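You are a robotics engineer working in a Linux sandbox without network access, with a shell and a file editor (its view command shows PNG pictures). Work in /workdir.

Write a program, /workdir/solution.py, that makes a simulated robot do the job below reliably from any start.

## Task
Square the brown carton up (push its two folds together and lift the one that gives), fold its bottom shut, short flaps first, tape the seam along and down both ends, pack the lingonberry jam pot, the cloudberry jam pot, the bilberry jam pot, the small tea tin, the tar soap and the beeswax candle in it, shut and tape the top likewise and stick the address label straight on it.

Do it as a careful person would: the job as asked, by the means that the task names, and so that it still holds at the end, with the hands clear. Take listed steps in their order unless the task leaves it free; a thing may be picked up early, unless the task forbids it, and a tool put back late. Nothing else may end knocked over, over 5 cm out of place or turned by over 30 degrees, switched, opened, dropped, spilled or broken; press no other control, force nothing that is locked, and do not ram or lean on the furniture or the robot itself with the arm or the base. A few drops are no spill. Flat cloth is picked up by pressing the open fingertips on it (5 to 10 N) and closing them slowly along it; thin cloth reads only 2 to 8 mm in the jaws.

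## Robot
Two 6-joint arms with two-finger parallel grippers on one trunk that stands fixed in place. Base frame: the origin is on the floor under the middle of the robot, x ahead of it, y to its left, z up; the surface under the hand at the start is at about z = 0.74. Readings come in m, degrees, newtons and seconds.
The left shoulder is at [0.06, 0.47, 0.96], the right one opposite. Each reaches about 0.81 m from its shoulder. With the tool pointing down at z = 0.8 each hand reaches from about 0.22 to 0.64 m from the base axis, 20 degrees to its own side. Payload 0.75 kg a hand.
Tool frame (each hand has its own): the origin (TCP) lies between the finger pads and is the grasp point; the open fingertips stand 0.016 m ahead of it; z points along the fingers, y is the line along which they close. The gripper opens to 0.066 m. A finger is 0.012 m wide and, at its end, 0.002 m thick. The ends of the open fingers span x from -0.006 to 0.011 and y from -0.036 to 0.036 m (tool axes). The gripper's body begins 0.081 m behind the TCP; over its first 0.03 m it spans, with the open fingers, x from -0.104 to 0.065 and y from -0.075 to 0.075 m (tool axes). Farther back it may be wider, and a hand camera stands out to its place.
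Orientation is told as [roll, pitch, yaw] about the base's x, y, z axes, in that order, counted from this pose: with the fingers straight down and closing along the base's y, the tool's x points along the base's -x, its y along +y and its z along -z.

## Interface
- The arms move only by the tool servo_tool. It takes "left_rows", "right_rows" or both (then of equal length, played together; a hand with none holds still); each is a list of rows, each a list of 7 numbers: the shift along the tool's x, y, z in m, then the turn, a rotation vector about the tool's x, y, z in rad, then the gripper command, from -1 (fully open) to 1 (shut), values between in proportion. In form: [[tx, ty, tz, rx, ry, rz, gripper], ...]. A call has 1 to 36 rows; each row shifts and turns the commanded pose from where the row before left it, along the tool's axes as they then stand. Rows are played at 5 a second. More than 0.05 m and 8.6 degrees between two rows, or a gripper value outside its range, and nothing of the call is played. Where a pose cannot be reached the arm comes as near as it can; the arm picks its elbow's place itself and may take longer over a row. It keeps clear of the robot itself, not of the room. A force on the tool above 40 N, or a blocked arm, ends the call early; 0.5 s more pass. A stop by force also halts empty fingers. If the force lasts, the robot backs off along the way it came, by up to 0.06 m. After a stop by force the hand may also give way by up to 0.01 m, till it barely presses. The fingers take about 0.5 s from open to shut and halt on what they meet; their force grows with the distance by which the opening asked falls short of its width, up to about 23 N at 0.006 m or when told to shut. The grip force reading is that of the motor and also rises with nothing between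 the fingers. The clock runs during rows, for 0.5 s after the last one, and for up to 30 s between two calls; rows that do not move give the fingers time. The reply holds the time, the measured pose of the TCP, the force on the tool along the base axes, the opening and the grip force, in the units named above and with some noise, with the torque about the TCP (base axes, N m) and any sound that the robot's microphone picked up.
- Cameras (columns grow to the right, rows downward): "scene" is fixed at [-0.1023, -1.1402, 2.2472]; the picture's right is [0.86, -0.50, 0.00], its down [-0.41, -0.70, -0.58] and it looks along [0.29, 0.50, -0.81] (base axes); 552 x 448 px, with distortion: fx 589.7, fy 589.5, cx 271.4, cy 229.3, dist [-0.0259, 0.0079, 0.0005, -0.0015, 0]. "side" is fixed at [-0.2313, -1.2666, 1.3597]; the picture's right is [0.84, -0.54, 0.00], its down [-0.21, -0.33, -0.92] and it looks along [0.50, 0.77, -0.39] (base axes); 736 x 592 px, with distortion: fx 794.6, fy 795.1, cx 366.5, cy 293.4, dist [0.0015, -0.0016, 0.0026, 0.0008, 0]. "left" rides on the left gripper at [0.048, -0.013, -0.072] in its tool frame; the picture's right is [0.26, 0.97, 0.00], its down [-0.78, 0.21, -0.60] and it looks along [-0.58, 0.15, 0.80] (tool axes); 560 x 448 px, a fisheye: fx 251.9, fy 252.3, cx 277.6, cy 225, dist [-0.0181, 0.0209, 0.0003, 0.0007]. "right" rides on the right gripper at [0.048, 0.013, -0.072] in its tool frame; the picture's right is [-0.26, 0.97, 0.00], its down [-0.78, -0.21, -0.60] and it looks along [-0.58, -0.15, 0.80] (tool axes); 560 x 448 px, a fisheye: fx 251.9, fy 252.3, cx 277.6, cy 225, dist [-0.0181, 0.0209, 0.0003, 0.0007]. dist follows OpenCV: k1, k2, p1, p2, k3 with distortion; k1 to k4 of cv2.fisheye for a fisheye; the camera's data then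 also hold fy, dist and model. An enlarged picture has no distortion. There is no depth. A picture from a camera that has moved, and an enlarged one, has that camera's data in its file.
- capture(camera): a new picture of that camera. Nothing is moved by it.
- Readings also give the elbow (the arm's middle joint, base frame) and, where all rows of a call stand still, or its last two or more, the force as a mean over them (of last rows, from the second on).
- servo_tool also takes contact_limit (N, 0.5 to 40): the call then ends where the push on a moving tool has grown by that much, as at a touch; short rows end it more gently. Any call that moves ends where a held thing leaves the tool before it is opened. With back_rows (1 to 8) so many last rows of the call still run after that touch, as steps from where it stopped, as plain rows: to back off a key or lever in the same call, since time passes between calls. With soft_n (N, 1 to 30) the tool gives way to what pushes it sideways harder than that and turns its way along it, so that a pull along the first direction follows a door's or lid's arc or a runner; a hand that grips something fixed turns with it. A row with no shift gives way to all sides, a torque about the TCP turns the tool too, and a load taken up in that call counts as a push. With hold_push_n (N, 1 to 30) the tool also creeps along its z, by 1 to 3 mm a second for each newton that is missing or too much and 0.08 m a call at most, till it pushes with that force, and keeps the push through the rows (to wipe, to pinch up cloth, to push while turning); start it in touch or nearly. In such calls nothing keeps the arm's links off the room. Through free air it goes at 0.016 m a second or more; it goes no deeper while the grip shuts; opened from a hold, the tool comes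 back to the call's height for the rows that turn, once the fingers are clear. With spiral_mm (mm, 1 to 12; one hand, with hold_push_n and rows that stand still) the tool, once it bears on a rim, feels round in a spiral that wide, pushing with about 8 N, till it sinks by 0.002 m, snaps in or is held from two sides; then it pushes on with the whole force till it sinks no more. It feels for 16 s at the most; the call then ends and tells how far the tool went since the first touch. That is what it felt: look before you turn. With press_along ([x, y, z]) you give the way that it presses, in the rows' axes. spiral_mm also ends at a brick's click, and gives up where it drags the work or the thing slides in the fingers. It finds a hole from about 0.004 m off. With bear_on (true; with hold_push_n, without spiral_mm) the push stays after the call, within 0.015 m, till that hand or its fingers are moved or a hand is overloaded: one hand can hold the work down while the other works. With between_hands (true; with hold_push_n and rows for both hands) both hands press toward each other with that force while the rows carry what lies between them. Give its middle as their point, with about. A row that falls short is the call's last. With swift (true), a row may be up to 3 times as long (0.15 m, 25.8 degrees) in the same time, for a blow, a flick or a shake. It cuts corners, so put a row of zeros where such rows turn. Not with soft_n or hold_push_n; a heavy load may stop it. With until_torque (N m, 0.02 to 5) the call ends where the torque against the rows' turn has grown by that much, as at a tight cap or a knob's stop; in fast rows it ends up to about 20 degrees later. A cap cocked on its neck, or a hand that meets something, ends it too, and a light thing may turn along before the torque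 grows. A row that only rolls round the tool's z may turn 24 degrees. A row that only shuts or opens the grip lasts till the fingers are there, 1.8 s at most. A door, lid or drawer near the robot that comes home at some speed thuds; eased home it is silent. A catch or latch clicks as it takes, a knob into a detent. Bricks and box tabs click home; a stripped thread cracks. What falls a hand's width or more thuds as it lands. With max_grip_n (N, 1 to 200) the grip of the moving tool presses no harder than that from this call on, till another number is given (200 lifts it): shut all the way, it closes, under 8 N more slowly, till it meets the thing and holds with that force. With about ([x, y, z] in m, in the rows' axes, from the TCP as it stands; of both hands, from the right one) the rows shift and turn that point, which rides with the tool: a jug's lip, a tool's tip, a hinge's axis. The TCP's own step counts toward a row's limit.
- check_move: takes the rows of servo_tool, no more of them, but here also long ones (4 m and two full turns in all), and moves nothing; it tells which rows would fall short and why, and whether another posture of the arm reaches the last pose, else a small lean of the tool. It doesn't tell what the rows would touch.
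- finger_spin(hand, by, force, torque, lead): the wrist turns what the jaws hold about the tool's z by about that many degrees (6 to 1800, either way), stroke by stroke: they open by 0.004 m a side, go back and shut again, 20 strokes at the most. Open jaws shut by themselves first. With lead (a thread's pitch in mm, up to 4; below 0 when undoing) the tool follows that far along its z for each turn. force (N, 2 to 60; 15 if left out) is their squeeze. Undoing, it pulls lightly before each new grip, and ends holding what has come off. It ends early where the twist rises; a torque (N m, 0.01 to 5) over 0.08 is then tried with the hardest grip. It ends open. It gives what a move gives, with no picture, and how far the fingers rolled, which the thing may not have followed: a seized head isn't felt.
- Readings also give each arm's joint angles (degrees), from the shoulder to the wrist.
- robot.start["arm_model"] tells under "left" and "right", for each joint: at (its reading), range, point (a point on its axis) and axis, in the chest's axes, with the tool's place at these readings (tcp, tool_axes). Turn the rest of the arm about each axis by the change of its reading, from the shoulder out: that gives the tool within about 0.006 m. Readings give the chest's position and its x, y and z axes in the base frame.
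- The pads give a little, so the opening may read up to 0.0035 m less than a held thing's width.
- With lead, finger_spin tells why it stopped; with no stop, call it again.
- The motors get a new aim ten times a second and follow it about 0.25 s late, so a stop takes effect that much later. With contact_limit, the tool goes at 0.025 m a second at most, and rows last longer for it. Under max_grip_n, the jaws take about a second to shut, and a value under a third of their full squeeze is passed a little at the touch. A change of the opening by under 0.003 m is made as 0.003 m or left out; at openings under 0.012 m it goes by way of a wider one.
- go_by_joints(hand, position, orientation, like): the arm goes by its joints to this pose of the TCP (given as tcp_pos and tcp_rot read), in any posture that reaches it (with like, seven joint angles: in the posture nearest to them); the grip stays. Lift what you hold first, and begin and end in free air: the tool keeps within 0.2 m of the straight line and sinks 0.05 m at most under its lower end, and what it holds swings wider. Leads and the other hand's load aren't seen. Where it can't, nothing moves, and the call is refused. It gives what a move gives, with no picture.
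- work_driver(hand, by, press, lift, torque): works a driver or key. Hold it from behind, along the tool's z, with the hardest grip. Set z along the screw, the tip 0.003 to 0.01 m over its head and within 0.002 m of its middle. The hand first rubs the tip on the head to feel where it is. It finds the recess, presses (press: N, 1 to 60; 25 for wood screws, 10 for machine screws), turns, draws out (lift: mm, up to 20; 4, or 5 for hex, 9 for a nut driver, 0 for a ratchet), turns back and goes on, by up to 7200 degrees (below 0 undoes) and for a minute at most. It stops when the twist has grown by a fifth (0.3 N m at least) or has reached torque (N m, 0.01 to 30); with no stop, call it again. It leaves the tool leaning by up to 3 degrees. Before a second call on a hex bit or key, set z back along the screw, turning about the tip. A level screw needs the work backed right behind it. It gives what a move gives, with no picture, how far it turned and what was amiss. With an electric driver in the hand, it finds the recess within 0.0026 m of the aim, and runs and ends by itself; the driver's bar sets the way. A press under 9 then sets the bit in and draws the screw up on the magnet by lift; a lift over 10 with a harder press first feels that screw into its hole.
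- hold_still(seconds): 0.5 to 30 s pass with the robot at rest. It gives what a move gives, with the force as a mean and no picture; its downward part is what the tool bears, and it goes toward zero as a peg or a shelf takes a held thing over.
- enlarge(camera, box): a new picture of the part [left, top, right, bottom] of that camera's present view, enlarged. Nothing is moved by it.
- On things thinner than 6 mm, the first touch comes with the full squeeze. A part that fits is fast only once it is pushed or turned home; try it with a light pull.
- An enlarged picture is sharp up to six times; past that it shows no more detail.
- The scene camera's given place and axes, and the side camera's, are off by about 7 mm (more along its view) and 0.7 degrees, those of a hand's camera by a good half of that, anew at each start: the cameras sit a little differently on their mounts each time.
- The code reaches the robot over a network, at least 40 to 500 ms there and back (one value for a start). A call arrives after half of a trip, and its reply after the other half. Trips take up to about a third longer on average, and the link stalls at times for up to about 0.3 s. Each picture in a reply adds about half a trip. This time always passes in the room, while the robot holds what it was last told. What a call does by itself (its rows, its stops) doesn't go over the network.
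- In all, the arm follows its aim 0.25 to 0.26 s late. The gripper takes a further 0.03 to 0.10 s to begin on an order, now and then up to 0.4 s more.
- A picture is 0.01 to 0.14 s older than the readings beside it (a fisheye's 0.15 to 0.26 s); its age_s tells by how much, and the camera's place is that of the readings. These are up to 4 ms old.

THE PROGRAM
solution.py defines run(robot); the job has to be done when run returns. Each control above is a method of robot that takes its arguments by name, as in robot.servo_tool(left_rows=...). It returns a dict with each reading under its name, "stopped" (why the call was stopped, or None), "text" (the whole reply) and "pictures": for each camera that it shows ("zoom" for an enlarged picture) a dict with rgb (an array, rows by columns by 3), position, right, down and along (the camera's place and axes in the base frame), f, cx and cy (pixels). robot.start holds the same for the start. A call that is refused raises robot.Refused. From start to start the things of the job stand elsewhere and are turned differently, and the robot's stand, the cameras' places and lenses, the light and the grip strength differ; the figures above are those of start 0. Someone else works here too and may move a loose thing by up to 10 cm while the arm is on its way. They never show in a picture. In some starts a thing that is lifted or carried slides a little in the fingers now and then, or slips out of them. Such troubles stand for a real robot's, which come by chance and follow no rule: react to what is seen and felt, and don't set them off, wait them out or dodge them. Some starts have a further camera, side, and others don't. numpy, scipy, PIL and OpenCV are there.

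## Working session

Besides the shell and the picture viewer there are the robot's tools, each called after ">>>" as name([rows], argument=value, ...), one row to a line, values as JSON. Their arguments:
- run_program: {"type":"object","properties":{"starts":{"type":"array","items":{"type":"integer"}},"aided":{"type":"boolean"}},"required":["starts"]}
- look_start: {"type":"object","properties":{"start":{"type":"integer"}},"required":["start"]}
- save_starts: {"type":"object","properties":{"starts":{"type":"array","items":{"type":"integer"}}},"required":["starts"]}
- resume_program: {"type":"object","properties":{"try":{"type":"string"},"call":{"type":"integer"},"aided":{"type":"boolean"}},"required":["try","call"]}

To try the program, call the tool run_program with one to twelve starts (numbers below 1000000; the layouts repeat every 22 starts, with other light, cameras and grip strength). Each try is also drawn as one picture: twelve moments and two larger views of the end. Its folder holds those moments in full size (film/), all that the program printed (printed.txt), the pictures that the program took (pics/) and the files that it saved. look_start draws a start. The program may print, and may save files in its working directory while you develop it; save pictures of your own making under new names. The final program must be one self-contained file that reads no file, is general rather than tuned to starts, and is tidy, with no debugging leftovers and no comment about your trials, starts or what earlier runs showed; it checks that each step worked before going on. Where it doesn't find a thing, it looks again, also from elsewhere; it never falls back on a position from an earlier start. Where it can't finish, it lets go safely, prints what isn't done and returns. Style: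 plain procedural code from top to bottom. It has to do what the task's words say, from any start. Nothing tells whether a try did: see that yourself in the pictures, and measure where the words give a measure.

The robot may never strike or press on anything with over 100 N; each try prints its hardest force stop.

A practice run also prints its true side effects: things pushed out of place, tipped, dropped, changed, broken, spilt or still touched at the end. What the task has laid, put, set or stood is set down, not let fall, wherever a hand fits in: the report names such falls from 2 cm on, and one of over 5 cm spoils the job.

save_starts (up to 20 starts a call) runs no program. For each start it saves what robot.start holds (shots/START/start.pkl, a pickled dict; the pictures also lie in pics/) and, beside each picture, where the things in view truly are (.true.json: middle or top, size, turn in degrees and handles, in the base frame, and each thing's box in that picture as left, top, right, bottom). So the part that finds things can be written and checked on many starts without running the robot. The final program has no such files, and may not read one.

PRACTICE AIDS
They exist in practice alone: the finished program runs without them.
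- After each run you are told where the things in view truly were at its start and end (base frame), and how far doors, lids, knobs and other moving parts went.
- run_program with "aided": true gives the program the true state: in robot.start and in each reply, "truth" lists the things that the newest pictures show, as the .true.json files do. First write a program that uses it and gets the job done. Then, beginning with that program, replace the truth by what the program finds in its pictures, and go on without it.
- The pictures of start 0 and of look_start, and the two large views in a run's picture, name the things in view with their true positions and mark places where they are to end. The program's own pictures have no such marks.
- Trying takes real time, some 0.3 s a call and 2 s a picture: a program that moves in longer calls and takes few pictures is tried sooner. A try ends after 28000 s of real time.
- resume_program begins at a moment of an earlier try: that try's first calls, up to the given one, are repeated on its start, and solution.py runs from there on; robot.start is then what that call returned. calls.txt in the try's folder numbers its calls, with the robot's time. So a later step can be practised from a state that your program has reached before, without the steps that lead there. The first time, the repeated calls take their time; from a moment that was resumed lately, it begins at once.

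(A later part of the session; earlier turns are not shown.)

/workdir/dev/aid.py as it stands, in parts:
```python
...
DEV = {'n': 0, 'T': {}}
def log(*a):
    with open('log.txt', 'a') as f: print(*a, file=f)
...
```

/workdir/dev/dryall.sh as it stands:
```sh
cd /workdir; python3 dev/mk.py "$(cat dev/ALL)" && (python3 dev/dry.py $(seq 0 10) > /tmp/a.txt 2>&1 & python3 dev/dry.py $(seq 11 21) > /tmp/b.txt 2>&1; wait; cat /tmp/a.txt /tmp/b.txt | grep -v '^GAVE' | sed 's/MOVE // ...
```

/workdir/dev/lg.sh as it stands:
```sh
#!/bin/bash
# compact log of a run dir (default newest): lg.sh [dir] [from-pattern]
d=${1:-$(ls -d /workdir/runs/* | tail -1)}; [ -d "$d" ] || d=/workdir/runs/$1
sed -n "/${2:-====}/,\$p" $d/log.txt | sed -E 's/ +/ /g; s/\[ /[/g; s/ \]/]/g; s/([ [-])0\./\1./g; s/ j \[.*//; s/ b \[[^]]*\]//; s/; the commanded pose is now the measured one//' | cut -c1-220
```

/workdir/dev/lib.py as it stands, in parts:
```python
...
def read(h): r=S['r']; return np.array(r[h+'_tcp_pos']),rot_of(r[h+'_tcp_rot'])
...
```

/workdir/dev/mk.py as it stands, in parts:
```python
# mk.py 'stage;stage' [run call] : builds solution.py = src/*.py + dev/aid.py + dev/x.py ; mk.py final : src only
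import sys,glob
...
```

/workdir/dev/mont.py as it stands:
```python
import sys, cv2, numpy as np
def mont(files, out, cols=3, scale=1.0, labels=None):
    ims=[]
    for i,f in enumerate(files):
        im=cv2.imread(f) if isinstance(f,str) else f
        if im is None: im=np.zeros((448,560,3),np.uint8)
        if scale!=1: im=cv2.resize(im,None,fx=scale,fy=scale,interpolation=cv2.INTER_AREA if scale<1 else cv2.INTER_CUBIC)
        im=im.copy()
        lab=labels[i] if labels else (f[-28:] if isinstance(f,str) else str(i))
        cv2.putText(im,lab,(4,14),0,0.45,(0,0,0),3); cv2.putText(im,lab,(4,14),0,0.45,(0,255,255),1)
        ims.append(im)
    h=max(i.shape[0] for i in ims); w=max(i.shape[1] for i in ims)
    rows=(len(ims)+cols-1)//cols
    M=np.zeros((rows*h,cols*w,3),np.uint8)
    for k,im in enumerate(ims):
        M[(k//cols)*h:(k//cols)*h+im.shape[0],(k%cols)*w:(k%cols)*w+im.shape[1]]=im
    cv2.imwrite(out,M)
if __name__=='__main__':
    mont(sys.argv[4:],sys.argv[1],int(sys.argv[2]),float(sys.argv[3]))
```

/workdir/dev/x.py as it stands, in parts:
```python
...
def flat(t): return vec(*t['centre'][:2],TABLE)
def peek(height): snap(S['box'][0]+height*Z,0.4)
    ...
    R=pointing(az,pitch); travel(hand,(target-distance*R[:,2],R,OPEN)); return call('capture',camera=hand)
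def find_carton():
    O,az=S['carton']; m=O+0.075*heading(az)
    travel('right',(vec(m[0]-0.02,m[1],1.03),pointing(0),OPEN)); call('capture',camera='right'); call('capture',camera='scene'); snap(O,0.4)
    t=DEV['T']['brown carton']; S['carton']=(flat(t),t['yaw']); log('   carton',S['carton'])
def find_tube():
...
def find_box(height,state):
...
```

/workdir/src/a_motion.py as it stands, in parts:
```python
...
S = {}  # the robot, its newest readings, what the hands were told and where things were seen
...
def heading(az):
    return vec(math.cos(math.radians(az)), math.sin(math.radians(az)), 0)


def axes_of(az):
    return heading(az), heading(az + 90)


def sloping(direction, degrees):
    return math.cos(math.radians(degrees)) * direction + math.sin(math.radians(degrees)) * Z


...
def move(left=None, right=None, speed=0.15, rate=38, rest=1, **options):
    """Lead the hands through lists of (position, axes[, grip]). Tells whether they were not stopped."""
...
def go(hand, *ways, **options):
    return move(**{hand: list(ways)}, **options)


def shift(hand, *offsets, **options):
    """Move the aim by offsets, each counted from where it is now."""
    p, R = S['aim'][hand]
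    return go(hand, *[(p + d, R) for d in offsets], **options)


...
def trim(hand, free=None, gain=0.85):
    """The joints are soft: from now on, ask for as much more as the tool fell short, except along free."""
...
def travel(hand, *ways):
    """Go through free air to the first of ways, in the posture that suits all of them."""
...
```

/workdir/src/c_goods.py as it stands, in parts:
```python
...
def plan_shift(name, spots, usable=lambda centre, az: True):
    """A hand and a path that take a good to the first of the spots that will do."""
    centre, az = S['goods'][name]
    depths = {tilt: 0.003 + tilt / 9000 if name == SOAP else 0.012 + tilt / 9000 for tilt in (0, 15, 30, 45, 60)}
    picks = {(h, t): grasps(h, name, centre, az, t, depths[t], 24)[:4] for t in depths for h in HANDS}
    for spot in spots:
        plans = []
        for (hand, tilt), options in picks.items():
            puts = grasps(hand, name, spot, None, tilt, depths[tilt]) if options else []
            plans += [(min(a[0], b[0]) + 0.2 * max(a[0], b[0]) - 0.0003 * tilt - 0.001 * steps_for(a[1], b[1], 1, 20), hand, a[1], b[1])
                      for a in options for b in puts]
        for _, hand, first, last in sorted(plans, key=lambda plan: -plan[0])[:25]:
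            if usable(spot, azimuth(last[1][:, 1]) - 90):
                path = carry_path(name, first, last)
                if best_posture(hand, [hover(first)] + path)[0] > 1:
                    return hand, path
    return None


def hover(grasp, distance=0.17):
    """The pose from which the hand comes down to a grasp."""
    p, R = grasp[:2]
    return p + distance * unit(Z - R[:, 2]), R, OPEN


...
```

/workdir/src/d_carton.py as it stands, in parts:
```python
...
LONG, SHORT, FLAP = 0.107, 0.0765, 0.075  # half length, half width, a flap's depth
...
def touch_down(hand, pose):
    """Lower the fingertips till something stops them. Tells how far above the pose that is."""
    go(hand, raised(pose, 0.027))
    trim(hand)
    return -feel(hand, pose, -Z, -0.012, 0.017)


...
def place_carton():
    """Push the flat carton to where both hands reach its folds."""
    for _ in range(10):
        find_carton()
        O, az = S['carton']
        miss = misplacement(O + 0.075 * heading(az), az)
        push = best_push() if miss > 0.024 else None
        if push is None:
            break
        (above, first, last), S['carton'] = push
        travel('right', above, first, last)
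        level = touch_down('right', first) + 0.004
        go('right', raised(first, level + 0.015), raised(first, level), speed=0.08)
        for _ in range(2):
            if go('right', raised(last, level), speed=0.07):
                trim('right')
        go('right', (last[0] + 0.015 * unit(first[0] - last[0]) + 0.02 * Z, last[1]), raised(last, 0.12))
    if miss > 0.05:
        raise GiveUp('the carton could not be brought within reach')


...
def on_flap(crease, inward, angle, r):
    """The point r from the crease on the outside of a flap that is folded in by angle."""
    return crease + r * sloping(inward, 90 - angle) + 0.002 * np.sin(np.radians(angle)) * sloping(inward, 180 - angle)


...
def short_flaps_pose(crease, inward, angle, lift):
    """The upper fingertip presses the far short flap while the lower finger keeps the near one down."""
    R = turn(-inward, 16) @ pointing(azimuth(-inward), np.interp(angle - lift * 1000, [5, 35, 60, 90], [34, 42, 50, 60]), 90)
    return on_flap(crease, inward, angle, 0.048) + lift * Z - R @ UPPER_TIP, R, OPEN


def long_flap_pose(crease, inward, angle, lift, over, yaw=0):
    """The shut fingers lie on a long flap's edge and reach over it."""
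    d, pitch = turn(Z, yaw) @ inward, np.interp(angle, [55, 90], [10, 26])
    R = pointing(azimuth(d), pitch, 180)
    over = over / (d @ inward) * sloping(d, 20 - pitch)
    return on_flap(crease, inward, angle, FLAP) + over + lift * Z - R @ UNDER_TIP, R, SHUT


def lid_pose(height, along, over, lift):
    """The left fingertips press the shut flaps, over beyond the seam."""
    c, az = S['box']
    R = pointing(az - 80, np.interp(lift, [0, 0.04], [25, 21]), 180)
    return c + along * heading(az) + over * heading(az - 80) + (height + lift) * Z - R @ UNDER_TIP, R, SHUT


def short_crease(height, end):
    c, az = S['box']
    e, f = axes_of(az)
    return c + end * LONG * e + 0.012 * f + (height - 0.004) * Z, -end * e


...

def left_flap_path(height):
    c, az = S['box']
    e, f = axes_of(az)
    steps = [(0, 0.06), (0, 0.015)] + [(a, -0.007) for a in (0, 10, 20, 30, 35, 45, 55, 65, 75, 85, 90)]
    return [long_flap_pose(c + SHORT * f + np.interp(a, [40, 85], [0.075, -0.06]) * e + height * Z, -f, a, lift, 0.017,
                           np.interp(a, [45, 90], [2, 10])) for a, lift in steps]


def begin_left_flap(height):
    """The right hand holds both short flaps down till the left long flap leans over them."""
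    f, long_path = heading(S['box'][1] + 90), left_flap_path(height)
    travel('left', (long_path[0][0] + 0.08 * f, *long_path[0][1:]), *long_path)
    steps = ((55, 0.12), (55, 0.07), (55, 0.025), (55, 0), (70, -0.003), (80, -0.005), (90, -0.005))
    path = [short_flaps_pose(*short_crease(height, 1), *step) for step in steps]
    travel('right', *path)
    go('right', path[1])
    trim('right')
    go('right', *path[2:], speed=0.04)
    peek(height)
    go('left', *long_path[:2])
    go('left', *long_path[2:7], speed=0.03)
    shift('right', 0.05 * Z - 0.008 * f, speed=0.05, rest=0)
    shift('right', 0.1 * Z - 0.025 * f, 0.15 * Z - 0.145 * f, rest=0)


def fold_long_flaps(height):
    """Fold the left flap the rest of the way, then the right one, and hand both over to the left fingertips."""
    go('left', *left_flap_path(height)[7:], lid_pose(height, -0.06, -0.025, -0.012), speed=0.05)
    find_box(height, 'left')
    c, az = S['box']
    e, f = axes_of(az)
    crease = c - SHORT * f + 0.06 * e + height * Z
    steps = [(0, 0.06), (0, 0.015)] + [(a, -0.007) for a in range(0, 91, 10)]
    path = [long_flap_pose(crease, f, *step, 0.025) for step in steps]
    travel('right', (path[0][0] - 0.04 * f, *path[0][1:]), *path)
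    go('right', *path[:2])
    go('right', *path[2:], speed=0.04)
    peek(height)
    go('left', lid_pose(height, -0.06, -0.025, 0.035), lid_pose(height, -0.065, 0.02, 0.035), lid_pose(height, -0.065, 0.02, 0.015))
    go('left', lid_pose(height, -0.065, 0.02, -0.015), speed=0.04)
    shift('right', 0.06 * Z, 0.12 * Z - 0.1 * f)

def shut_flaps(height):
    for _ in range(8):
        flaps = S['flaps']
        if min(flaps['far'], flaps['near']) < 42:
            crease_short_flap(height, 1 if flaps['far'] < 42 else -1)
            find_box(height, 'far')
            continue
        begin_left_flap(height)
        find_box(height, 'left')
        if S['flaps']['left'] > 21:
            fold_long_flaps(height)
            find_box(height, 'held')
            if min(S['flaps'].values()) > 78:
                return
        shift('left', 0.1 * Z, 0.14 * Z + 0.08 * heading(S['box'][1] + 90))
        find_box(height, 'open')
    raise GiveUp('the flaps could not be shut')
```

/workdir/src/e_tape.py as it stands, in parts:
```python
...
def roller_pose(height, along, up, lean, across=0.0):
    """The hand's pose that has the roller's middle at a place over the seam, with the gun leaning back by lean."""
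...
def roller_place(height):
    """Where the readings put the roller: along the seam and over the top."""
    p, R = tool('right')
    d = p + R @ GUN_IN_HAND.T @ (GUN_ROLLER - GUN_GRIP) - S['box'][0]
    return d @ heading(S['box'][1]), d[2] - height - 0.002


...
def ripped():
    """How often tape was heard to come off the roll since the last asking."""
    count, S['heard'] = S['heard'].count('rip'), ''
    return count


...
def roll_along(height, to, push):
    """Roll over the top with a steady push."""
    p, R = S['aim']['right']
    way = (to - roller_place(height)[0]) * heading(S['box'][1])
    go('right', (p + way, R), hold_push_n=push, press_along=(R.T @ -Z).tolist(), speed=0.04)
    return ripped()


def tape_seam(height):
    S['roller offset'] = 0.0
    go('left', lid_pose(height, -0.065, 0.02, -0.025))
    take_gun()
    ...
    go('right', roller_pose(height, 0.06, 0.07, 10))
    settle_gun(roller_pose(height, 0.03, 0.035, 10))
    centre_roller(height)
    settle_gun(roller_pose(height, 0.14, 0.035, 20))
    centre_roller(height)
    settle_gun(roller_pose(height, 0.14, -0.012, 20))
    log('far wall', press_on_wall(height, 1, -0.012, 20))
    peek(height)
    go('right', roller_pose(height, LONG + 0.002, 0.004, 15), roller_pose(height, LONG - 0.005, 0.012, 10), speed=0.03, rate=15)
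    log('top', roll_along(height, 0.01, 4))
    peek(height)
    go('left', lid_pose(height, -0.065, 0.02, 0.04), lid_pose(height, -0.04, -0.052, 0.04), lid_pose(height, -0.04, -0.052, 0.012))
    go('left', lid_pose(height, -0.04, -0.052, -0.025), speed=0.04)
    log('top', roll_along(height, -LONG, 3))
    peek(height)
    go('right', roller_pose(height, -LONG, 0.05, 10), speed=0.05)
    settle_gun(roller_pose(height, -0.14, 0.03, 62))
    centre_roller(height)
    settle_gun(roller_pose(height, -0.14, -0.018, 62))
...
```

```bash
cd /workdir; for s in 1 11 8 13; do echo "== $s"; grep -E '====|carton \(|   box|flaps|GAVE|!!|wall|top |cut|lateral|LOW' runs/078_start$s/log.txt | grep -v '^\[[0-9]*\] t' | sed -E "s/array//g; s/ +/ /g; s/'//g; s/; the commanded pose is now the measured one//" | cut -c1-150 | tr '\n' '|' | cut -c1-3300; echo; done
```

```text
== 1
==== survey 0 t0 21:21:48|places (([ 0.4 , -0.18, 0.74]), -87.0) (([ 0.37, -0.12, 0.74]), -2.0) gun (([ 0.474, -0.686, 0.74 ]), 10.0) carton (([ 0.45 , -0.275, 0.74 ]), -90.0)|==== clear_work_area 19 t18 21:22:15| LOW EASE -4 right back_off:422|[113] !! [right hand out of reach, approached as far as the arm can: row 3 (row 3: the arm is stretched; short by 0.01 m and 0.0 degrees)]|==== place_carton 113 t174 21:25:31| carton (([ 0.45 , -0.275, 0.74 ]), -90.0)| carton (([ 0.408, -0.166, 0.74 ]), -81.0)| carton (([ 0.393, -0.157, 0.74 ]), -88.0)| carton (([ 0.396, -0.169, 0.74 ]), -89.0)|==== sq 161 t230 21:26:44|GAVE WAY True 0.007|==== st 223 t317 21:29:01| box open [ 0.348 -0.1 0.74 ] -2.0| flaps {far: 0.0, near: 1.5, left: 0.1, right: -1.5}| box open [ 0.367 -0.11 0.74 ] -1.0| flaps {far: 0.0, near: 1.4, left: 0.1, right: -1.3}|==== shut_flaps(HIGH) 255 t368 21:30:10| box far [ 0.368 -0.112 0.74 ] -3.0| flaps {far: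 52.5, near: 1.4, left: -0.5, right: -1.3}| box far [ 0.366 -0.113 0.74 ] -2.0| flaps {far: 52.4, near: 56.5, left: -0.5, right: -1.3}| box left [ 0.327 -0.134 0.74 ] 4.0| flaps {far: 52.5, near: 56.4, left: 1.8, right: -1.3}| box open [ 0.326 -0.134 0.74 ] 4.0| flaps {far: 52.5, near: 56.4, left: 1.5, right: -1.3}| box left [ 0.293 -0.15 0.74 ] 9.0| flaps {far: 52.5, near: 62.3, left: 4.7, right: -1.3}| box open [ 0.296 -0.151 0.74 ] 9.0| flaps {far: 52.5, near: 58.7, left: 4.6, right: -1.3}| LOW EASE (travel) -37 left begin_left_flap:853| box left [ 0.29 -0.184 0.74 ] -7.0| flaps {far: 54.6, near: 65.0, left: 5.1, right: -1.3}| box open [ 0.294 -0.186 0.74 ] -7.0| flaps {far: 54.6, near: 58.8, left: 4.7, right: -1.3}| box left [ 0.28 -0.189 0.74 ] -2.0| flaps {far: 54.6, near: 79.6, left: 4.7, right: -1.3}| box open [ 0.31 -0.194 0.74 ] 0.0| flaps {far: 54.3, near: 56.2, left: 4.3, right: -1.3}| box left [ 0.284 -0.198 0.74 ] -2.0| flaps {far: 81.6, near: 87.5, left: 30.5, right: -1.3}| box left [ 0.277 -0.167 0.74 ] -2.0| flaps {far: 90.0, near: 90.0, left: 90.3, right: -1.2}|[398] !! [stopped in row 5 (right hand): the force on the tool passed its limit at 40 N (the readings are from after the stop); the commanded pose is | box held [ 0.289 -0.15 0.74 ] -2.0| flaps {far: 89.2, near: 89.6, left: 85.8, right: -0.9}| box open [ 0.29 -0.148 0.74 ] -2.0| flaps {far: 85.2, near: 88.6, left: 50.2, right: -0.9}| box left [ 0.288 -0.167 0.74 ] -2.0| flaps {far: 85.1, near: 88.6, left: 50.5, right: -0.9}| box left [ 0.296 -0.212 0.74 ] -3.0| flaps {far: 85.0, near: 88.7, left: 50.3, right: -0.8}|[443] !! [stopped in row 13 (right hand): the force on the tool passed its limit at 40 N (the readings are from after the stop); the commanded pose is| box held [ 0.282 -0.26 0.74 ] 6.0|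 flaps {far: 90.0, near: 90.0, left: 90.3, right: 16.6}| box open [ 0.312 -0.264 0.74 ] 7.0| flaps {far: 88.3, near: 85.8, left: 51.5, right: 16.5}|GAVE UP the flaps could not be shut|==== end 461 t662 21:37:43|

== 11
==== survey 0 t0 21:21:53|places (([ 0.42, -0.11, 0.74]), -87.0) (([ 0.382, -0.12 , 0.74 ]), -2.0) gun (([ 0.505, -0.51 , 0.74 ]), -11.0) carton (([ 0.463, -0.125, 0.74 ]), -96|==== clear_work_area 19 t16 21:22:22|==== place_carton 72 t101 21:24:15| carton (([ 0.463, -0.125, 0.74 ]), -96.0)| carton (([ 0.416, -0.141, 0.74 ]), -93.0)| carton (([ 0.406, -0.1 , 0.74 ]), -90.0)| carton (([ 0.422, -0.099, 0.74 ]), -85.0)|==== sq 120 t150 21:25:20|GAVE WAY True 0.007| LOW EASE -1 right fold_over:750| LOW EASE -4 right fold_over:753|==== st 182 t230 21:27:26| box open [ 0.389 -0.122 0.74 ] -2.0| flaps {far: 0.0, near: -0.0, left: 0.0, right: -1.2}|==== shut_flaps(HIGH) 198 t259 21:28:08| box far [ 0.396 -0.124 0.74 ] -2.0| flaps {far: 56.2, near: -0.0, left: 0.0, right: -1.2}| box far [ 0.397 -0.124 0.74 ] -2.0| flaps {far: 53.2, near: 55.7, left: 0.0, right: -1.2}| box left [ 0.376 -0.14 0.74 ] -4.0| flaps {far: 84.6, near: 72.5, left: 14.1, right: -1.2}| box open [ 0.372 -0.154 0.74 ] -6.0| flaps {far: 56.2, near: 55.6, left: 0.8, right: -1.2}| box left [ 0.351 -0.166 0.74 ] -9.0| flaps {far: 82.4, near: 72.0, left: 12.5, right: -1.2}| box open [ 0.348 -0.179 0.74 ] -11.0| flaps {far: 56.2, near: 55.6, left: 0.8, right: -1.2}| box left [ 0.323 -0.184 0.74 ] -6.0| flaps {far: 83.6, near: 73.1, left: 13.8, right: -1.2}| LOW EASE -5 left shut_flaps:899|[285] !! [left hand out of reach, approached as far as the arm can: row 4 (row 4: the arm is stretched; short by 0.013 m and 0.0 degrees)]| LOW EASE -3 left travel:248| box open [ 0.32 -0.197 0.74 ] -8.0| flaps {far: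 56.2, near: 55.6, left: 1.4, right: -1.2}| box left [ 0.291 -0.202 0.74 ] -5.0| flaps {far: 56.2, near: 55.7, left: -1.0, right: -1.2}|[309] !! [stopped in row 8 (left hand): the arm was blocked]| LOW EASE -2 left travel:248| box open [ 0.291 -0.202 0.74 ] -5.0| flaps {far: 56.2, near: 55.7, left: -1.0, right: -1.2}| box left [ 0.291 -0.203 0.74 ] 1.0| flaps {far: 64.4, near: 52.7, left: -1.0, right: -1.2}|[333] !! [stopped in row 8 (left hand): the arm was blocked]| LOW EASE -2 left travel:248| box open [ 0.291 -0.203 0.74 ] 1.0| flaps {far: 64.4, near: 52.7, left: -1.0, right: -1.2}| LOW EASE (travel) -2 left begin_left_flap:853| box left [ 0.282 -0.208 0.74 ] 3.0| flaps {far: 64.4, near: 49.5, left: 1.5, right: -1.4}|[357] !! [stopped in row 8 (left hand): the arm was blocked]| LOW EASE -2 left travel:248| box open [ 0.286 -0.208 0.74 ] 3.0| flaps {far: 64.4, near: 49.5, left: 1.5, right: -1.4}|GAVE UP the flaps could not be shut|==== end 364 t482 21:33:49|

== 8
==== survey 0 t0 21:21:51|places (([ 0.4 , -0.18, 0.74]), -87.0) (([ 0.37, -0.12, 0.74]), -2.0) gun (([ 0.534, -0.723, 0.74 ]), 34.0) carton (([ 0.485, -0.349, 0.74 ]), -88.0)|==== clear_work_area 19 t16 21:22:18|==== place_carton 97 t149 21:25:07| carton (([ 0.485, -0.349, 0.74 ]), -88.0)| carton (([ 0.485, -0.349, 0.74 ]), -88.0)| carton (([ 0.485, -0.349, 0.74 ]), -88.0)| carton (([ 0.485, -0.349, 0.74 ]), -88.0)| carton (([ 0.485, -0.349, 0.74 ]), -88.0)| carton (([ 0.485, -0.349, 0.74 ]), -88.0)| carton (([ 0.485, -0.349, 0.74 ]), -88.0)| carton (([ 0.485, -0.349, 0.74 ]), -88.0)| carton (([ 0.485, -0.349, 0.74 ]), -88.0)| carton (([ 0.485, -0.349, 0.74 ]), -88.0)|GAVE UP the carton could not be brought within reach|==== end 227 t313 21:28:23|

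== 13
==== survey 0 t0 21:21:51|places (([ 0.4 , -0.18, 0.74]), -87.0) (([ 0.36, -0.12, 0.74]), -2.0) gun (([ 0.474, -0.786, 0.74 ]), 10.0) carton (([ 0.45 , -0.375, 0.74 ]), -90.0)|==== clear_work_area 19 t23 21:22:26| LOW EASE -2 right lift_off:589| LOW EASE -6 right back_off:422|[109] !! [right hand out of reach, approached as far as the arm can: row 3 (row 3: the arm is stretched; short by 0.022 m and 0.0 degrees)]|==== place_carton 109 t199 21:26:08| carton (([ 0.45 , -0.375, 0.74 ]), -90.0)| carton (([ 0.368, -0.176, 0.74 ]), -85.0)|[141] !! [stopped in row 3 (right hand): the force on the tool passed its limit at 45 N (the readings are from after the stop); the commanded pose is | carton (([ 0.387, -0.175, 0.74 ]), -86.0)|==== sq 146 t254 21:27:16|GAVE WAY True 0.007|==== st 208 t356 21:29:58| box open [ 0.354 -0.118 0.74 ] 0.0| flaps {far: 0.0, near: -0.0, left: 0.0, right: 0.5}|==== shut_flaps(HIGH) 224 t390 21:30:48| box far [ 0.359 -0.121 0.74 ] -1.0| flaps {far: 56.4, near: -0.0, left: 0.0, right: 0.5}| box far [ 0.356 -0.121 0.74 ] 0.0| flaps {far: 56.3, near: 56.0, left: 0.0, right: 0.5}| box left [ 0.328 -0.129 0.74 ] 2.0| flaps {far: 87.3, near: 82.7, left: 33.4, right: 0.4}| box left [ 0.284 -0.106 0.74 ] 1.0| flaps {far: 90.0, near: 90.0, left: 90.3, right: 0.4}| box held [ 0.282 -0.106 0.74 ] -2.0| flaps {far: 90.0, near: 90.0, left: 88.7, right: 90.3}|==== tape_seam(HIGH) 283 t502 21:33:46| true lateral 12 tilt 92 -> offset -12| true lateral -0 tilt 93 -> offset -12|[312] !! [heard: rip]|far wall True|[315] !! [heard: rip]|top 1|[319] !! [stopped in row 8 (right hand): the arm was blocked]|top 0|[321] !! [heard: snap]| true lateral -14 tilt 84 -> offset 2|near wall False|cut |==== flip 350 t636 21:38:25| box taped [ 0.314 -0.111 0.74 ] 6.0| flaps {far: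 86.7, near: 87.5, left: 51.9, right: 42.6}| box open [ 0.294 -0.129 0.74 ] 1.0| flaps {far: -0.0, near: 0.2, left: 0.9, right: 0.8}|GAVE UP box tipped|==== end 390 t709 21:40:22|
```

```bash
cd /workdir && for s in 1 11 13; do echo == $s; dev/lg.sh 078_start$s 'shut_flaps' | grep -A16 -m1 'T begin_left_flap' | sed 's/begin_left_flap/B/; s/ [a-z]*t=[-0-9]*//g'; done; ls runs/078_start1/*shut_flaps*.png | head -12
```

```text
== 1
[278] t412 T B:853 l p [.444 .038 1.052] e [-2 -1 -5] [1 0 -1] F [3 -1 3] gap 0
 detour right (0.06, 0)
[279] t413 travel:246 r p [.359 -.272 1.159] e [-1 0 -8] [0 1 0] F [-6 -1 -6] gap 66
[280] t416 T B:856 r p [.402 -.096 1.033] e [0 -2 -5] [-1 1 0] F [0 -1 4] gap 66
[281] t417 B:857 r p [.402 -.096 .985] e [0 -1 -3] [0 1 0] F [0 1 3] gap 66
[282] t420 B:859 r p [.388 -.1 .906] e [1 -1 4] [0 -1 0] F [-1 -1 7] gap 65
 @283 bb=-1 K=93 fb=-0 lb=82 L=87 rb=92 [.338, -.047, .864] -177.0 90
[284] t422 B:861 l p [.443 -.04 1.006] e [0 1 -6] [1 0 0] F [2 -1 4] gap 0
[285] t426 B:862 l p [.457 -.07 .968] e [16 13 -9] [1 1 2] F [-7 11 3] gap 0
[286] t428 B:863 r p [.383 -.108 .935] e [-4 -2 -17] [-2 1 0] F [1 1 -6] gap 66
[287] t430 B:864 r p [.383 -.248 1.097] e [2 4 -5] [0 0 0] F [6 5 2] gap 66
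[288] t432 T look_at:1204 r p [.358 -.274 1.1] e [-2 -1 -7] [-1 1 0] F [-7 -1 -4] gap 66
 @292 bb=-1 K=90 fb=2 lb=52 L=90 rb=56 [.322, -.057, .864] -176.0 90
 box left [.327 -.134 .74] 4.0
 flaps {'far': 52.5, 'near': 56.4, 'left': 1.8, 'right': -1.3}
[293] t435 shut_flaps:899 l p [.442 -.006 1.095] e [6 -3 -22] [1 2 0] F [12 -9 -1] gap 0
[294] t437 travel:248 l p [.441 -.006 1.095] e [5 -3 -22] [2 2 0] F [-3 2 -2] gap 66
== 11
[222] t302 T B:853 l p [.477 .027 1.052] e [-1 0 -5] [1 0 0] F [2 -1 3] gap 0
 detour right (0.06, 0)
[223] t302 travel:246 r p [.39 -.283 1.158] e [0 1 -9] [0 1 0] F [-7 -1 -4] gap 65
[224] t305 T B:856 r p [.433 -.108 1.034] e [0 -2 -4] [0 1 0] F [1 1 4] gap 65
[225] t306 B:857 r p [.432 -.11 .985] e [-1 -3 -3] [0 0 0] F [-1 0 5] gap 65
[226] t310 B:859 r p [.422 -.107 .912] e [4 3 10] [1 -1 0] F [-3 -4 13] gap 66
 @227 bb=-1 K=93 fb=-1 lb=83 L=87 rb=70 [.377, -.05, .864] 179.0 90
[228] t311 B:861 l p [.476 -.053 1.007] e [1 0 -5] [0 0 0] F [1 -1 5] gap 0
[229] t315 B:862 l p [.486 -.084 1.006] e [13 10 29] [-3 0 2] F [-12 17 18] gap 0
[230] t317 B:863 r p [.416 -.119 .934] e [-2 -1 -18] [-1 1 0] F [1 1 -7] gap 65
[231] t319 B:864 r p [.418 -.258 1.094] e [5 5 -8] [0 1 0] F [8 6 1] gap 65
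[232] t321 T look_at:1204 r p [.39 -.285 1.1] e [-2 0 -7] [-1 1 0] F [-7 -1 -5] gap 65
 @236 bb=-1 K=92 fb=14 lb=85 L=88 rb=72 [.383, -.063, .863] 176.0 90
 box left [.376 -.14 .74] -4.0
 flaps {'far': 84.6, 'near': 72.5, 'left': 14.1, 'right': -1.2}
[237] t323 shut_flaps:899 l p [.486 -.016 1.091] e [7 -1 -26] [2 2 0] F [15 -12 0] gap 0
[238] t325 travel:248 l p [.484 -.016 1.091] e [6 -1 -26] [2 2 0] F [16 -11 0] gap 66
== 13
[248] t443 T B:853 l p [.43 .033 1.051] e [-2 -1 -5] [1 0 0] F [2 0 3] gap 0
 detour right (0.06, 0)
[249] t444 travel:246 r p [.355 -.282 1.16] e [-1 -1 -7] [0 1 0] F [-7 -1 -7] gap 66
[250] t447 T B:856 r p [.392 -.104 1.034] e [0 -2 -4] [-1 0 0] F [1 2 4] gap 66
[251] t448 B:857 r p [.392 -.103 .984] e [-1 -2 -4] [0 0 0] F [0 1 5] gap 66
[252] t452 B:859 r p [.379 -.106 .907] e [1 0 5] [0 -1 0] F [-3 -5 9] gap 65
 @253 bb=0 K=93 fb=0 lb=92 L=87 rb=81 [.326, -.054, .864] -177.0 90
[254] t455 B:861 l p [.43 -.044 1.004] e [-2 2 -7] [1 0 0] F [1 -1 4] gap 0
[255] t459 B:862 l p [.436 -.084 .988] e [5 4 12] [-1 0 1] F [-6 10 13] gap 0
[256] t461 B:863 r p [.374 -.114 .936] e [-3 0 -16] [-2 1 1] F [0 1 -7] gap 66
[257] t464 B:864 r p [.381 -.255 1.098] e [4 4 -4] [0 1 0] F [8 6 1] gap 66
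[258] t466 T look_at:1204 r p [.354 -.282 1.1] e [-2 -1 -7] [-1 1 0] F [-7 -1 -5] gap 66
 @262 bb=0 K=92 fb=33 lb=87 L=88 rb=83 [.327, -.052, .864] -178.0 90
 box left [.328 -.129 .74] 2.0
 flaps {'far': 87.3, 'near': 82.7, 'left': 33.4, 'right': .4}
[263] t474 fold_long_flaps:869 l p [.278 -.094 .921] e [18 0 10] [-1 0 2] F [8 -11 7] gap 0
[264] t475 T look_at:1204 r p [.336 -.289 1.1] e [3 0 -6] [-1 1 0] F [8 3 2] gap 66
runs/078_start1/p263_shut_flaps_right.png
runs/078_start1/p264_shut_flaps_scene.png
runs/078_start1/p265_shut_flaps_side.png
runs/078_start1/p274_shut_flaps_right.png
runs/078_start1/p275_shut_flaps_scene.png
runs/078_start1/p276_shut_flaps_side.png
runs/078_start1/p283_shut_flaps_side.png
runs/078_start1/p289_shut_flaps_right.png
runs/078_start1/p290_shut_flaps_left.png
runs/078_start1/p291_shut_flaps_scene.png
runs/078_start1/p292_shut_flaps_side.png
runs/078_start1/p296_shut_flaps_left.png
```

```bash
cd /workdir && python3 dev/mont.py v/a.png 3 0.75 runs/078_start1/p283_*.png runs/078_start11/p227_*.png runs/078_start13/p253_*.png runs/078_start13/p25[9]_*.png runs/078_start13/p260_*.png runs/078_start13/p262_*.png
```

```text
(no output)
```

View /workdir/v/a.png

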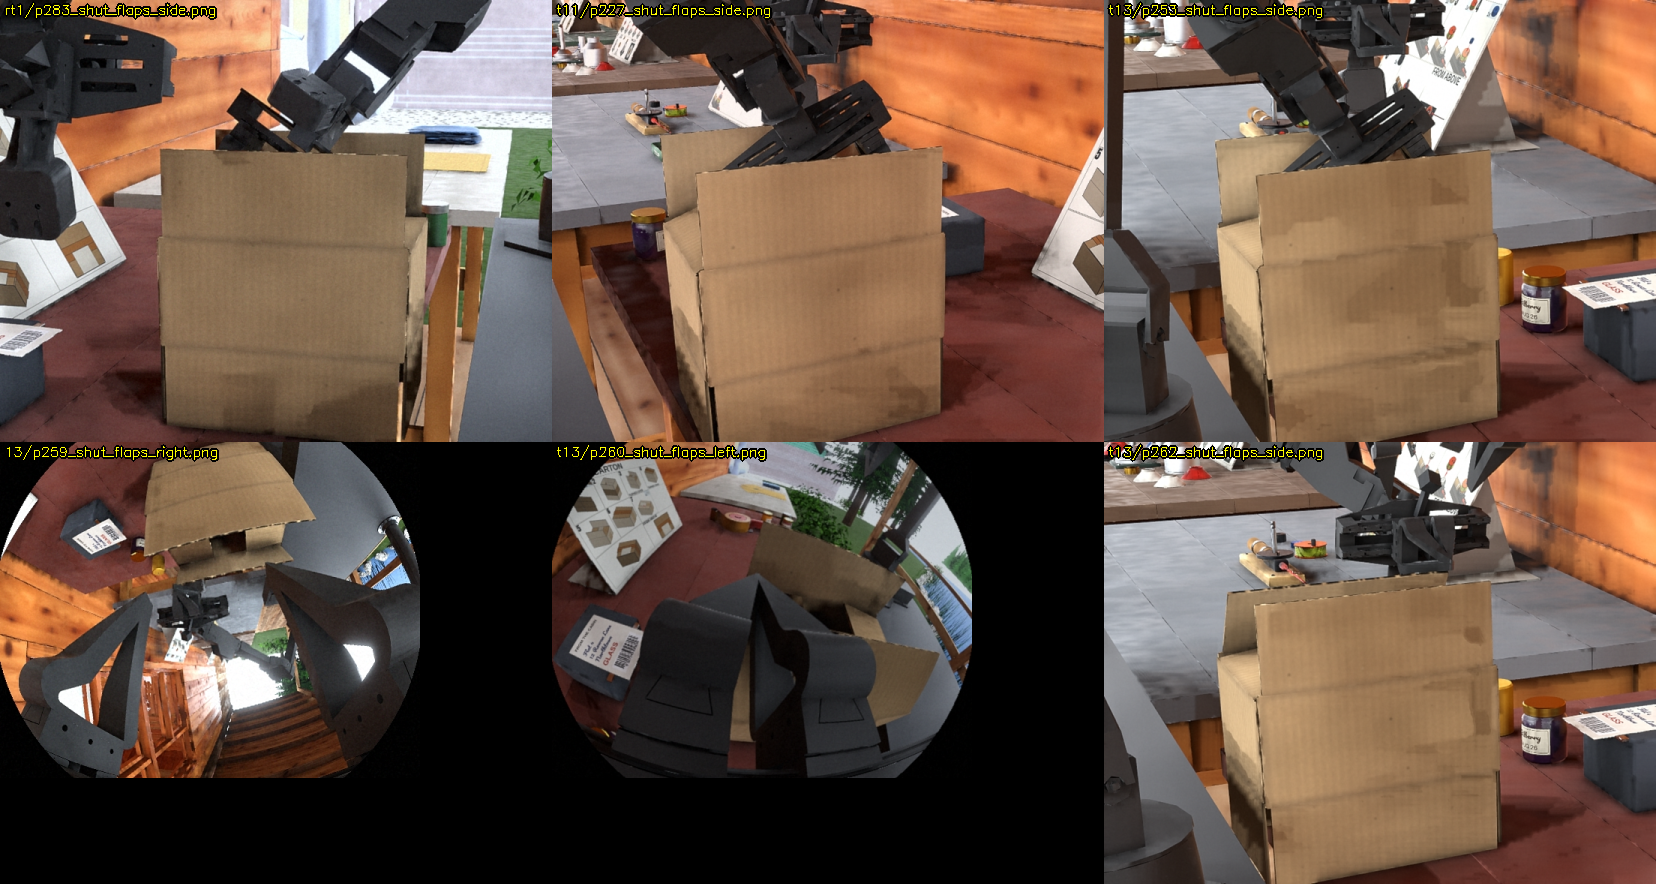

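```bash
cd /workdir && dev/lg.sh 078_start13 'place_carton' | sed -n '14,36p' | cut -c1-130; dev/lg.sh 078_start13 'tape_seam' | sed -n '1,62p' | grep -v 'settle_gun' | sed 's/ bb=.*rb=[-0-9]*//' | cut -c1-130
```

```text
[123] t222 place_carton:677 r p [.41 -.444 .758] e [-3 5 -3] [0 0 1] F [9 0 -6] gap 66
[124] t224 place_carton:679 r p [.411 -.448 .872] e [-2 1 -4] [0 1 0] F [0 0 -7] gap 66
[125] t227 T find_carton:1207 r p [.393 -.254 1.014] e [-1 -1 -16] [-1 2 0] F [1 1 -5] gap 66
 @128 bb=0 bt=0 K=178 ft=0 lt=0 L=2 R=2 [.368, -.176, .742] -85.0 0
 carton (array([.368, -.176, .74]), -85.0)
[129] t232 T place_carton:673 r p [.225 -.205 .849] e [-1 -3 -7] [-1 1 0] F [4 7 -2] gap 66
[130] t234 touch_down:606 r p [.226 -.202 .783] e [0 1 0] [0 0 0] F [2 1 4] gap 66
[131] t235 feel:596 r p [.226 -.203 .768] e [0 -1 0] [0 0 0] F [0 2 4] gap 66
[132] t236 feel:596 r p [.226 -.203 .764] e [0 -1 0] [0 0 0] F [1 2 5] gap 66
[133] t238 feel:596 r p [.226 -.204 .76] e [0 -1 0] [0 0 0] F [0 1 4] gap 66
[134] t239 feel:596 r p [.226 -.204 .756] e [0 -1 0] [0 0 0] F [1 1 4] gap 66
[135] t240 feel:596 r p [.226 -.204 .752] e [0 -1 0] [0 0 0] F [1 1 5] gap 66
[136] t241 feel:596 r p [.225 -.204 .747] e [-1 -2 -1] [0 0 0] F [0 1 4] gap 66
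[137] t243 feel:596 r p [.225 -.204 .743] e [-1 -2 -1] [0 0 0] F [1 1 4] gap 66
[138] t244 feel:596 r p [.225 -.204 .742] e [-1 -2 2] [0 0 0] F [1 0 4] gap 66
[139] t246 place_carton:675 r p [.225 -.205 .748] e [-1 -2 2] [0 0 0] F [1 0 4] gap 66
[140] t248 place_carton:677 r p [.244 -.204 .744] e [-26 -5 -2] [-2 2 -2] F [-24 -11 17] gap 66
[141] !! ['stopped in row 3 (right hand): the force on the tool passed its limit at 45 N (the readings are from after the stop); t
[141] t249 place_carton:677 r p [.245 -.203 .744] e [0 0 0] [0 0 0] F [2 4 1] gap 66
[142] t251 place_carton:679 r p [.266 -.203 .868] e [-4 -4 -8] [-1 1 1] F [0 1 -6] gap 66
[143] t254 T find_carton:1207 r p [.381 -.25 1.015] e [-2 -1 -15] [-1 2 0] F [1 1 -5] gap 66
 @146 bb=0 bt=0 K=178 fb=0 lb=0 L=2 R=2 [.387, -.175, .742] -86.0 0
 carton (array([.387, -.175, .74]), -86.0)
==== tape_seam(HIGH) 283 t502 21:33:46
[284] t506 tape_seam:1010 l p [.22 -.117 .92] e [1 -7 23] [-3 -1 0] F [0 -3 16] gap 0
[285] t509 T take_gun:924 r p [.421 -.809 .914] e [-3 4 -7] [1 1 0] F [-9 8 -1] gap 66
 @287 rt=0 R=92 [.282, -.029, .864] 178.0 90
 gun [.474, -.786, .769] 10.0 0
[288] t512 take_gun:927 r p [.424 -.813 .808] e [0 0 -3] [0 1 0] F [2 -2 4] gap 66
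[289] t514 take_gun:929 r p [.422 -.811 .762] e [-2 2 1] [0 0 0] F [2 -1 4] gap 66
[290] t516 take_gun:930 r p [.422 -.811 .76] e [-2 2 -1] [0 0 0] F [-1 0 5] gap 23
[291] t519 take_gun:931 r p [.417 -.805 .837] e [-7 7 -24] [2 2 0] F [1 -1 -9] gap 22
[292] t522 take_gun:932 r p [.422 -.81 .974] e [-1 2 -27] [2 2 0] F [3 -2 -10] gap 22
[294] t533 swing_gun:945 r p [.336 -.296 1.176] e [3 -3 -13] [-1 3 -1] F [2 1 -9] gap 22
[295] t535 tape_seam:1013 r p [.339 -.092 1.177] e [-1 1 -12] [-2 1 0] F [-7 -7 -9] gap 22
 @300 R=92 [.282, -.029, .864] 178.0 90
 true lateral 12 tilt 92 -> offset -12
 @305 R=92 [.282, -.029, .864] 178.0 90
 true lateral -0 tilt 93 -> offset -12
[308] t552 press_on_wall:992 r p [.367 -.104 1.092] e [2 2 -12] [-1 1 0] F [11 8 -2] gap 22
[309] t553 press_on_wall:992 r p [.363 -.104 1.099] e [3 2 -5] [0 0 0] F [11 8 -2] gap 22
[310] t554 press_on_wall:992 r p [.358 -.106 1.101] e [4 0 -2] [0 0 0] F [9 8 -1] gap 22
[311] t556 press_on_wall:992 r p [.356 -.108 1.104] e [6 -2 0] [0 -1 0] F [9 6 -2] gap 22
[312] !! ['heard: rip']
[312] t557 press_on_wall:992 r p [.351 -.106 1.104] e [6 0 1] [0 -1 0] F [11 7 -1] gap 22
far wall True
 @313 R=92 [.279, -.03, .866] 178.0 90
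[314] t560 tape_seam:1021 r p [.38 -.108 1.137] e [-1 -1 5] [1 -1 0] F [-7 -6 -9] gap 22
[315] !! ['heard: rip']
[315] t564 roll_along:1004 r p [.314 -.111 1.107] e [26 -7 -24] [0 -9 1] F [17 7 4] gap 26
top 1
 @316 R=92 [.278, -.031, .867] 177.0 90
[317] t567 tape_seam:1024 l p [.229 -.04 .929] e [-4 0 -5] [1 0 0] F [-2 4 3] gap 0
[318] t569 tape_seam:1025 l p [.228 -.047 .918] e [-5 -7 21] [-3 -1 -1] F [-3 6 19] gap 0
[319] !! ['stopped in row 8 (right hand): the arm was blocked']
[319] t571 roll_along:1004 r p [.277 -.114 1.103] e [0 0 0] [0 0 0] F [-2 -4 -3] gap 26
top 0
 @320 rt=0 R=92 [.29, -.035, .865] 174.0 90
[321] !! ['heard: snap']
[321] t576 tape_seam:1028 r p [.173 -.093 1.158] e [1 7 -11] [-1 3 -1] F [0 4 -9] gap 21
 @326 R=92 [.28, -.036, .867] 178.0 90
 true lateral -14 tilt 84 -> offset 2
[329] t589 press_on_wall:992 r p [-.003 -.079 1.012] e [-2 1 -8] [-1 0 0] F [-8 7 -7] gap 21
[330] t591 press_on_wall:992 r p [1.000e-03 -8.000e-02 1.016e+00] e [-3 0 -4] [0 0 0] F [-8 8 -7] gap 21
[331] t592 press_on_wall:992 r p [.005 -.081 1.018] e [-3 -1 -2] [0 0 0] F [-8 7 -6] gap 21
[332] t593 press_on_wall:992 r p [.01 -.08 1.02] e [-4 0 -1] [0 1 0] F [-8 7 -7] gap 21
[333] t595 press_on_wall:992 r p [.014 -.081 1.02] e [-5 0 0] [0 0 0] F [-8 7 -8] gap 21
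[334] t596 press_on_wall:992 r p [.02 -.08 1.02] e [-4 1 0] [0 0 0] F [-8 8 -7] gap 21
[335] t597 press_on_wall:992 r p [.023 -.081 1.02] e [-6 0 -1] [0 0 0] F [-9 7 -6] gap 21
[336] t599 press_on_wall:992 r p [.028 -.08 1.02] e [-5 1 0] [0 0 0] F [-8 8 -7] gap 21
[337] t600 press_on_wall:992 r p [.034 -.081 1.02] e [-5 0 0] [0 0 0] F [-9 7 -7] gap 21
[338] t601 press_on_wall:992 r p [.037 -.081 1.02] e [-6 0 0] [0 0 0] F [-9 8 -7] gap 21
near wall False
 @339 rt=0 R=92 [.307, -.036, .864] -177.0 90
[340] t606 tape_seam:1034 r p [.073 -.084 1.051] e [1 -2 -8] [-2 -1 0] F [-1 2 -10] gap 21
```

```bash
cd /workdir && python3 - <<'E'
s=open('src/d_carton.py').read()
i=s.index("def left_flap_path"); j=s.index("def shut_flaps")
s=s[:i]+'''def left_flap_path(height):
    c, az = S['box']
    e, f = axes_of(az)
    steps = [(0, 0.06), (0, 0.015), (3, -0.016), (15, -0.013), (25, -0.011)] + [(a, -0.008) for a in (35, 45, 55, 65, 75, 85, 90)]
    return [long_flap_pose(c + SHORT * f + 0.076 * e + height * Z, -f, a, lift, np.interp(a, [0, 35], [0.04, 0.018]),
                           np.interp(a, [45, 90], [4, 10])) for a, lift in steps]


def begin_left_flap(height):
    """The right hand holds both short flaps down till the left long flap leans over them.

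    The left fingers press on that flap's edge all the while, which also keeps the box from sliding."""
    f, long_path = heading(S['box'][1] + 90), left_flap_path(height)
    travel('left', (long_path[0][0] + 0.08 * f, *long_path[0][1:]), *long_path)
    steps = ((55, 0.12), (55, 0.07), (55, 0.03), (55, 0), (70, -0.004), (80, -0.008), (90, -0.012), (97, -0.017))
    path = [short_flaps_pose(*short_crease(height, 1), *step) for step in steps]
    travel('right', *path)
    go('right', path[1])
    trim('right')
    move(left=long_path[:2], right=path[2:3], speed=0.08)
    trim('left')
    go('left', long_path[2], speed=0.04)
    go('right', *path[3:], speed=0.04)
    peek(height)
    go('left', *long_path[3:6], speed=0.03)
    peek(height)
    shift('right', 0.07 * Z - 0.008 * f, speed=0.06, rest=0)
    shift('right', 0.08 * Z - 0.025 * f, 0.15 * Z - 0.145 * f, rest=0)


def fold_long_flaps(height):
    """Fold the left flap the rest of the way, then the right one, and hand both over to the left fingertips."""
    go('left', *left_flap_path(height)[6:], lid_pose(height, 0.078, -0.022, -0.014), speed=0.05)
    find_box(height, 'left')
    c, az = S['box']
    e, f = axes_of(az)
    steps = [(0, 0.06), (0, 0.015)] + [(a, -0.007) for a in range(0, 81, 10)] + [(90, -0.012)]
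    path = [long_flap_pose(c - SHORT * f + 0.012 * e + height * Z, f, a, lift, np.interp(a, [0, 45], [0.04, 0.025])) for a, lift in steps]
    travel('right', (path[0][0] - 0.04 * f, *path[0][1:]), *path)
    go('right', *path[:2])
    trim('right')
    go('right', *path[2:], speed=0.04)
    peek(height)
    go('left', *[lid_pose(height, *step) for step in ((0.078, -0.04, 0.045), (-0.065, -0.04, 0.045), (-0.065, 0.02, 0.035), (-0.065, 0.02, 0.015))])
    go('left', lid_pose(height, -0.065, 0.02, -0.018), speed=0.04)
    shift('right', 0.06 * Z, 0.12 * Z - 0.1 * f)


'''+s[j:]
s=s.replace("np.interp(angle, [55, 90], [10, 26])","np.interp(angle, [55, 90], [5, 26])")
s=s.replace("over = over / (d @ inward) * sloping(d, 20 - pitch)","over = over / (d @ inward) * sloping(d, 18 - pitch)")
s=s.replace("on_flap(crease, inward, angle, 0.048) + lift","on_flap(crease, inward, angle, 0.043) + lift")
s=s.replace("""        level = touch_down('right', first) + 0.004
""","""        level = touch_down('right', first) + 0.004
        level = level if level > -0.007 else 0.005  # beyond the table's edge there is nothing to feel
""")
open('src/d_carton.py','w').write(s)

s=open('src/e_tape.py').read()
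s=s.replace("""    go('right', roller_pose(height, LONG + 0.002, 0.004, 15), roller_pose(height, LONG - 0.005, 0.012, 10), speed=0.03, rate=15)
    log('top', roll_along(height, 0.01, 4))
""","""    wall = roller_place(height)[0]
    log('wall at', wall - LONG)
    go('right', roller_pose(height, wall + 0.003, 0.03, 15), roller_pose(height, wall - 0.022, 0.03, 10), speed=0.04, rate=15)
    log('top', roll_along(height, 0.01, 4))
""")
s=s.replace("""    p, R = S['aim']['right']
    way = (to - roller_place(height)[0]) * heading(S['box'][1])
    go('right', (p + way, R), hold_push_n=push, press_along=(R.T @ -Z).tolist(), speed=0.04)
    return ripped()
""","""    p, R = S['aim']['right']
    pressing = dict(hold_push_n=push, press_along=(R.T @ -Z).tolist())
    go('right', (p, R), rest=10, **pressing)
    log('   down', roller_place(height), S['heard'])
    go('right', (p + (to - roller_place(height)[0]) * heading(S['box'][1]), R), speed=0.04, **pressing)
    log('   end', roller_place(height), [l for l in S['now']['text'].split('\\n') if 'heard' in l])
    return ripped()
""")
open('src/e_tape.py','w').write(s)

s=open('src/c_goods.py').read()
s=s.replace("[hover(first)] + path)[0] > 1:\n                    return hand","[hover(first), *path, hover(last)])[0] > 1:\n                    return hand")
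open('src/c_goods.py','w').write(s)

x=open('dev/x.py').read()
x=x.replace("""    t=DEV['T']['brown carton']; S['carton']=(flat(t),t['yaw']); log('   carton',S['carton'])""","""    t=root(); S['carton']=(flat(t),t['yaw']); log('   carton',S['carton'][0].round(3),S['carton'][1])""")
x=x.replace("""def find_carton():""","""def root():
    L=DEV['last']
    if 'brown carton' in L: return L['brown carton']
    t=L['inside']; return dict(yaw=t['yaw'],centre=np.array(t['top'])+0.042*heading(t['yaw']+90))
def find_carton():""")
open('dev/x.py','w').write(x)
E
grep -n "hold_push\|rest=" src/e_tape.py | head
bash dev/dryall.sh | sed 's/GAVE WAY True .007 | //; s/ 2[0-9]:[0-9:]*//' | grep -E 'E |GAVE|Trace'
```

```text
27:    set_grip('right', SHUT, rest=5)
28:    go('right', raised(path[2], 0.1), speed=0.05, rest=0)
100:    pressing = dict(hold_push_n=push, press_along=(R.T @ -Z).tolist())
101:    go('right', (p, R), rest=10, **pressing)
0 cpu 27 M6 P3 | GAVE UP the carton could not be brought within reach |  115 t214 | NEAR fix r place_carton
2 cpu 9 M8 P7 |  625 t1207 | NEAR fix r stand_up 9 | E r begin_left_flap -42
4 cpu 4 M7 P2 |  546 t1080 | NEAR fix r stand_up 10 | E r back_off -4
6 cpu 8 M6 P2 |  538 t1064 | E r fold_over -4
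9 cpu 4 M7 P2 |  546 t1083 | E l look_at -3
11 cpu 7 M8 P1 |  540 t1050 | NEAR small l turn_over 6 | E r fold_over -6
12 cpu 8 M7 P2 |  549 t1081 | NEAR lingo l pop_open 7 | E l look_at -6
15 cpu 10 M8 P1 |  544 t1085 | E r take_gun -16 | E r swing_gun -16 | E r put_gun_back -8 | E l look_at -5
18 cpu 3 M6 P1 | GAVE UP no way to move the tar soap |  382 t743 | E r fold_over -5 | E l look_at -6
```

```bash
cd /workdir && grep -n "hold_push" -r dev/*.py | head; grep -n "hold_push" -B2 -A6 dev/lib.py | head -50; for r in 057 061; do d=$(ls -d runs/${r}*); grep -h -i -E 'push|pressed|creep|went' $d/log.txt $d/printed.txt $d/calls.txt 2>/dev/null | head -5 | cut -c1-260; done; sed -n '/315/p' runs/078_start13/calls.txt | cut -c1-300
```

```text
dev/flaps.py:66:        r=move(right=ways,hold_push_n=N,press_along=[float(x) for x in R.T@d],quiet=True,v=v,w=15,hold=hold)
dev/flaps.py:70:    r=move(**{h:ways},hold_push_n=N,press_along=[float(x) for x in S[h][1].T@d],quiet=True,**k)
181 315.6 s servo_tool
315 563.7 s servo_tool
```

```bash
cd /workdir && sed -n 58,72p dev/flaps.py; grep -n "def sync\|def resync" -A5 dev/lib.py; grep -h -A3 -i "push" runs/057*/printed.txt runs/050*/printed.txt | head -30 | cut -c1-240
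```

```text
        if not t or 'DRY' in globals(): return 0.
        y=(vec(*t['centre'])-s.c)@s.f-0.1415*np.cos(np.radians(t['tilt']))
        print('   true lateral %.0f tilt %d'%(y*1000,t['tilt']),[round(v['now'],1) for k,v in S['T'].items() if k in('front bottom flap','back bottom flap')]); return y
    def roll(s,d,pts,N=1,v=0.025,hold=1,y=0.):
        """pts: (da,db,lean) cumulative shifts of the commanded roller place"""
        R=S['right'][1]; c=roller(); S['right'][0]=c-R@GR.T@(ROLLER-GP)
        ways=[gunpose(c+s.B@vec(a,y,b),-s.e,l) for a,b,l in pts]
        d=s.B@unit([d[0],0,d[1]])
        r=move(right=ways,hold_push_n=N,press_along=[float(x) for x in R.T@d],quiet=True,v=v,w=15,hold=hold)
        p,R=S['right'][:2]; S['right'][0]=roller()-R@GR.T@(ROLLER-GP); S['off']=s.off=np.zeros(3); dump()
        print(f"[{S['n']}] roll at",(s.at()*1000).round(),'F',np.round(r['right_force']),'gap',r['right_finger_gap'],'j',np.delete(np.round(r['right_joint angles']).astype(int),2))
def press(h,d,N,ways,**k):
    r=move(**{h:ways},hold_push_n=N,press_along=[float(x) for x in S[h][1].T@d],quiet=True,**k)
    print('   press err',((read(h)[0]-S[h][0])*1000).round(),'F',np.round(r[h+'_force']))
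    return r
```

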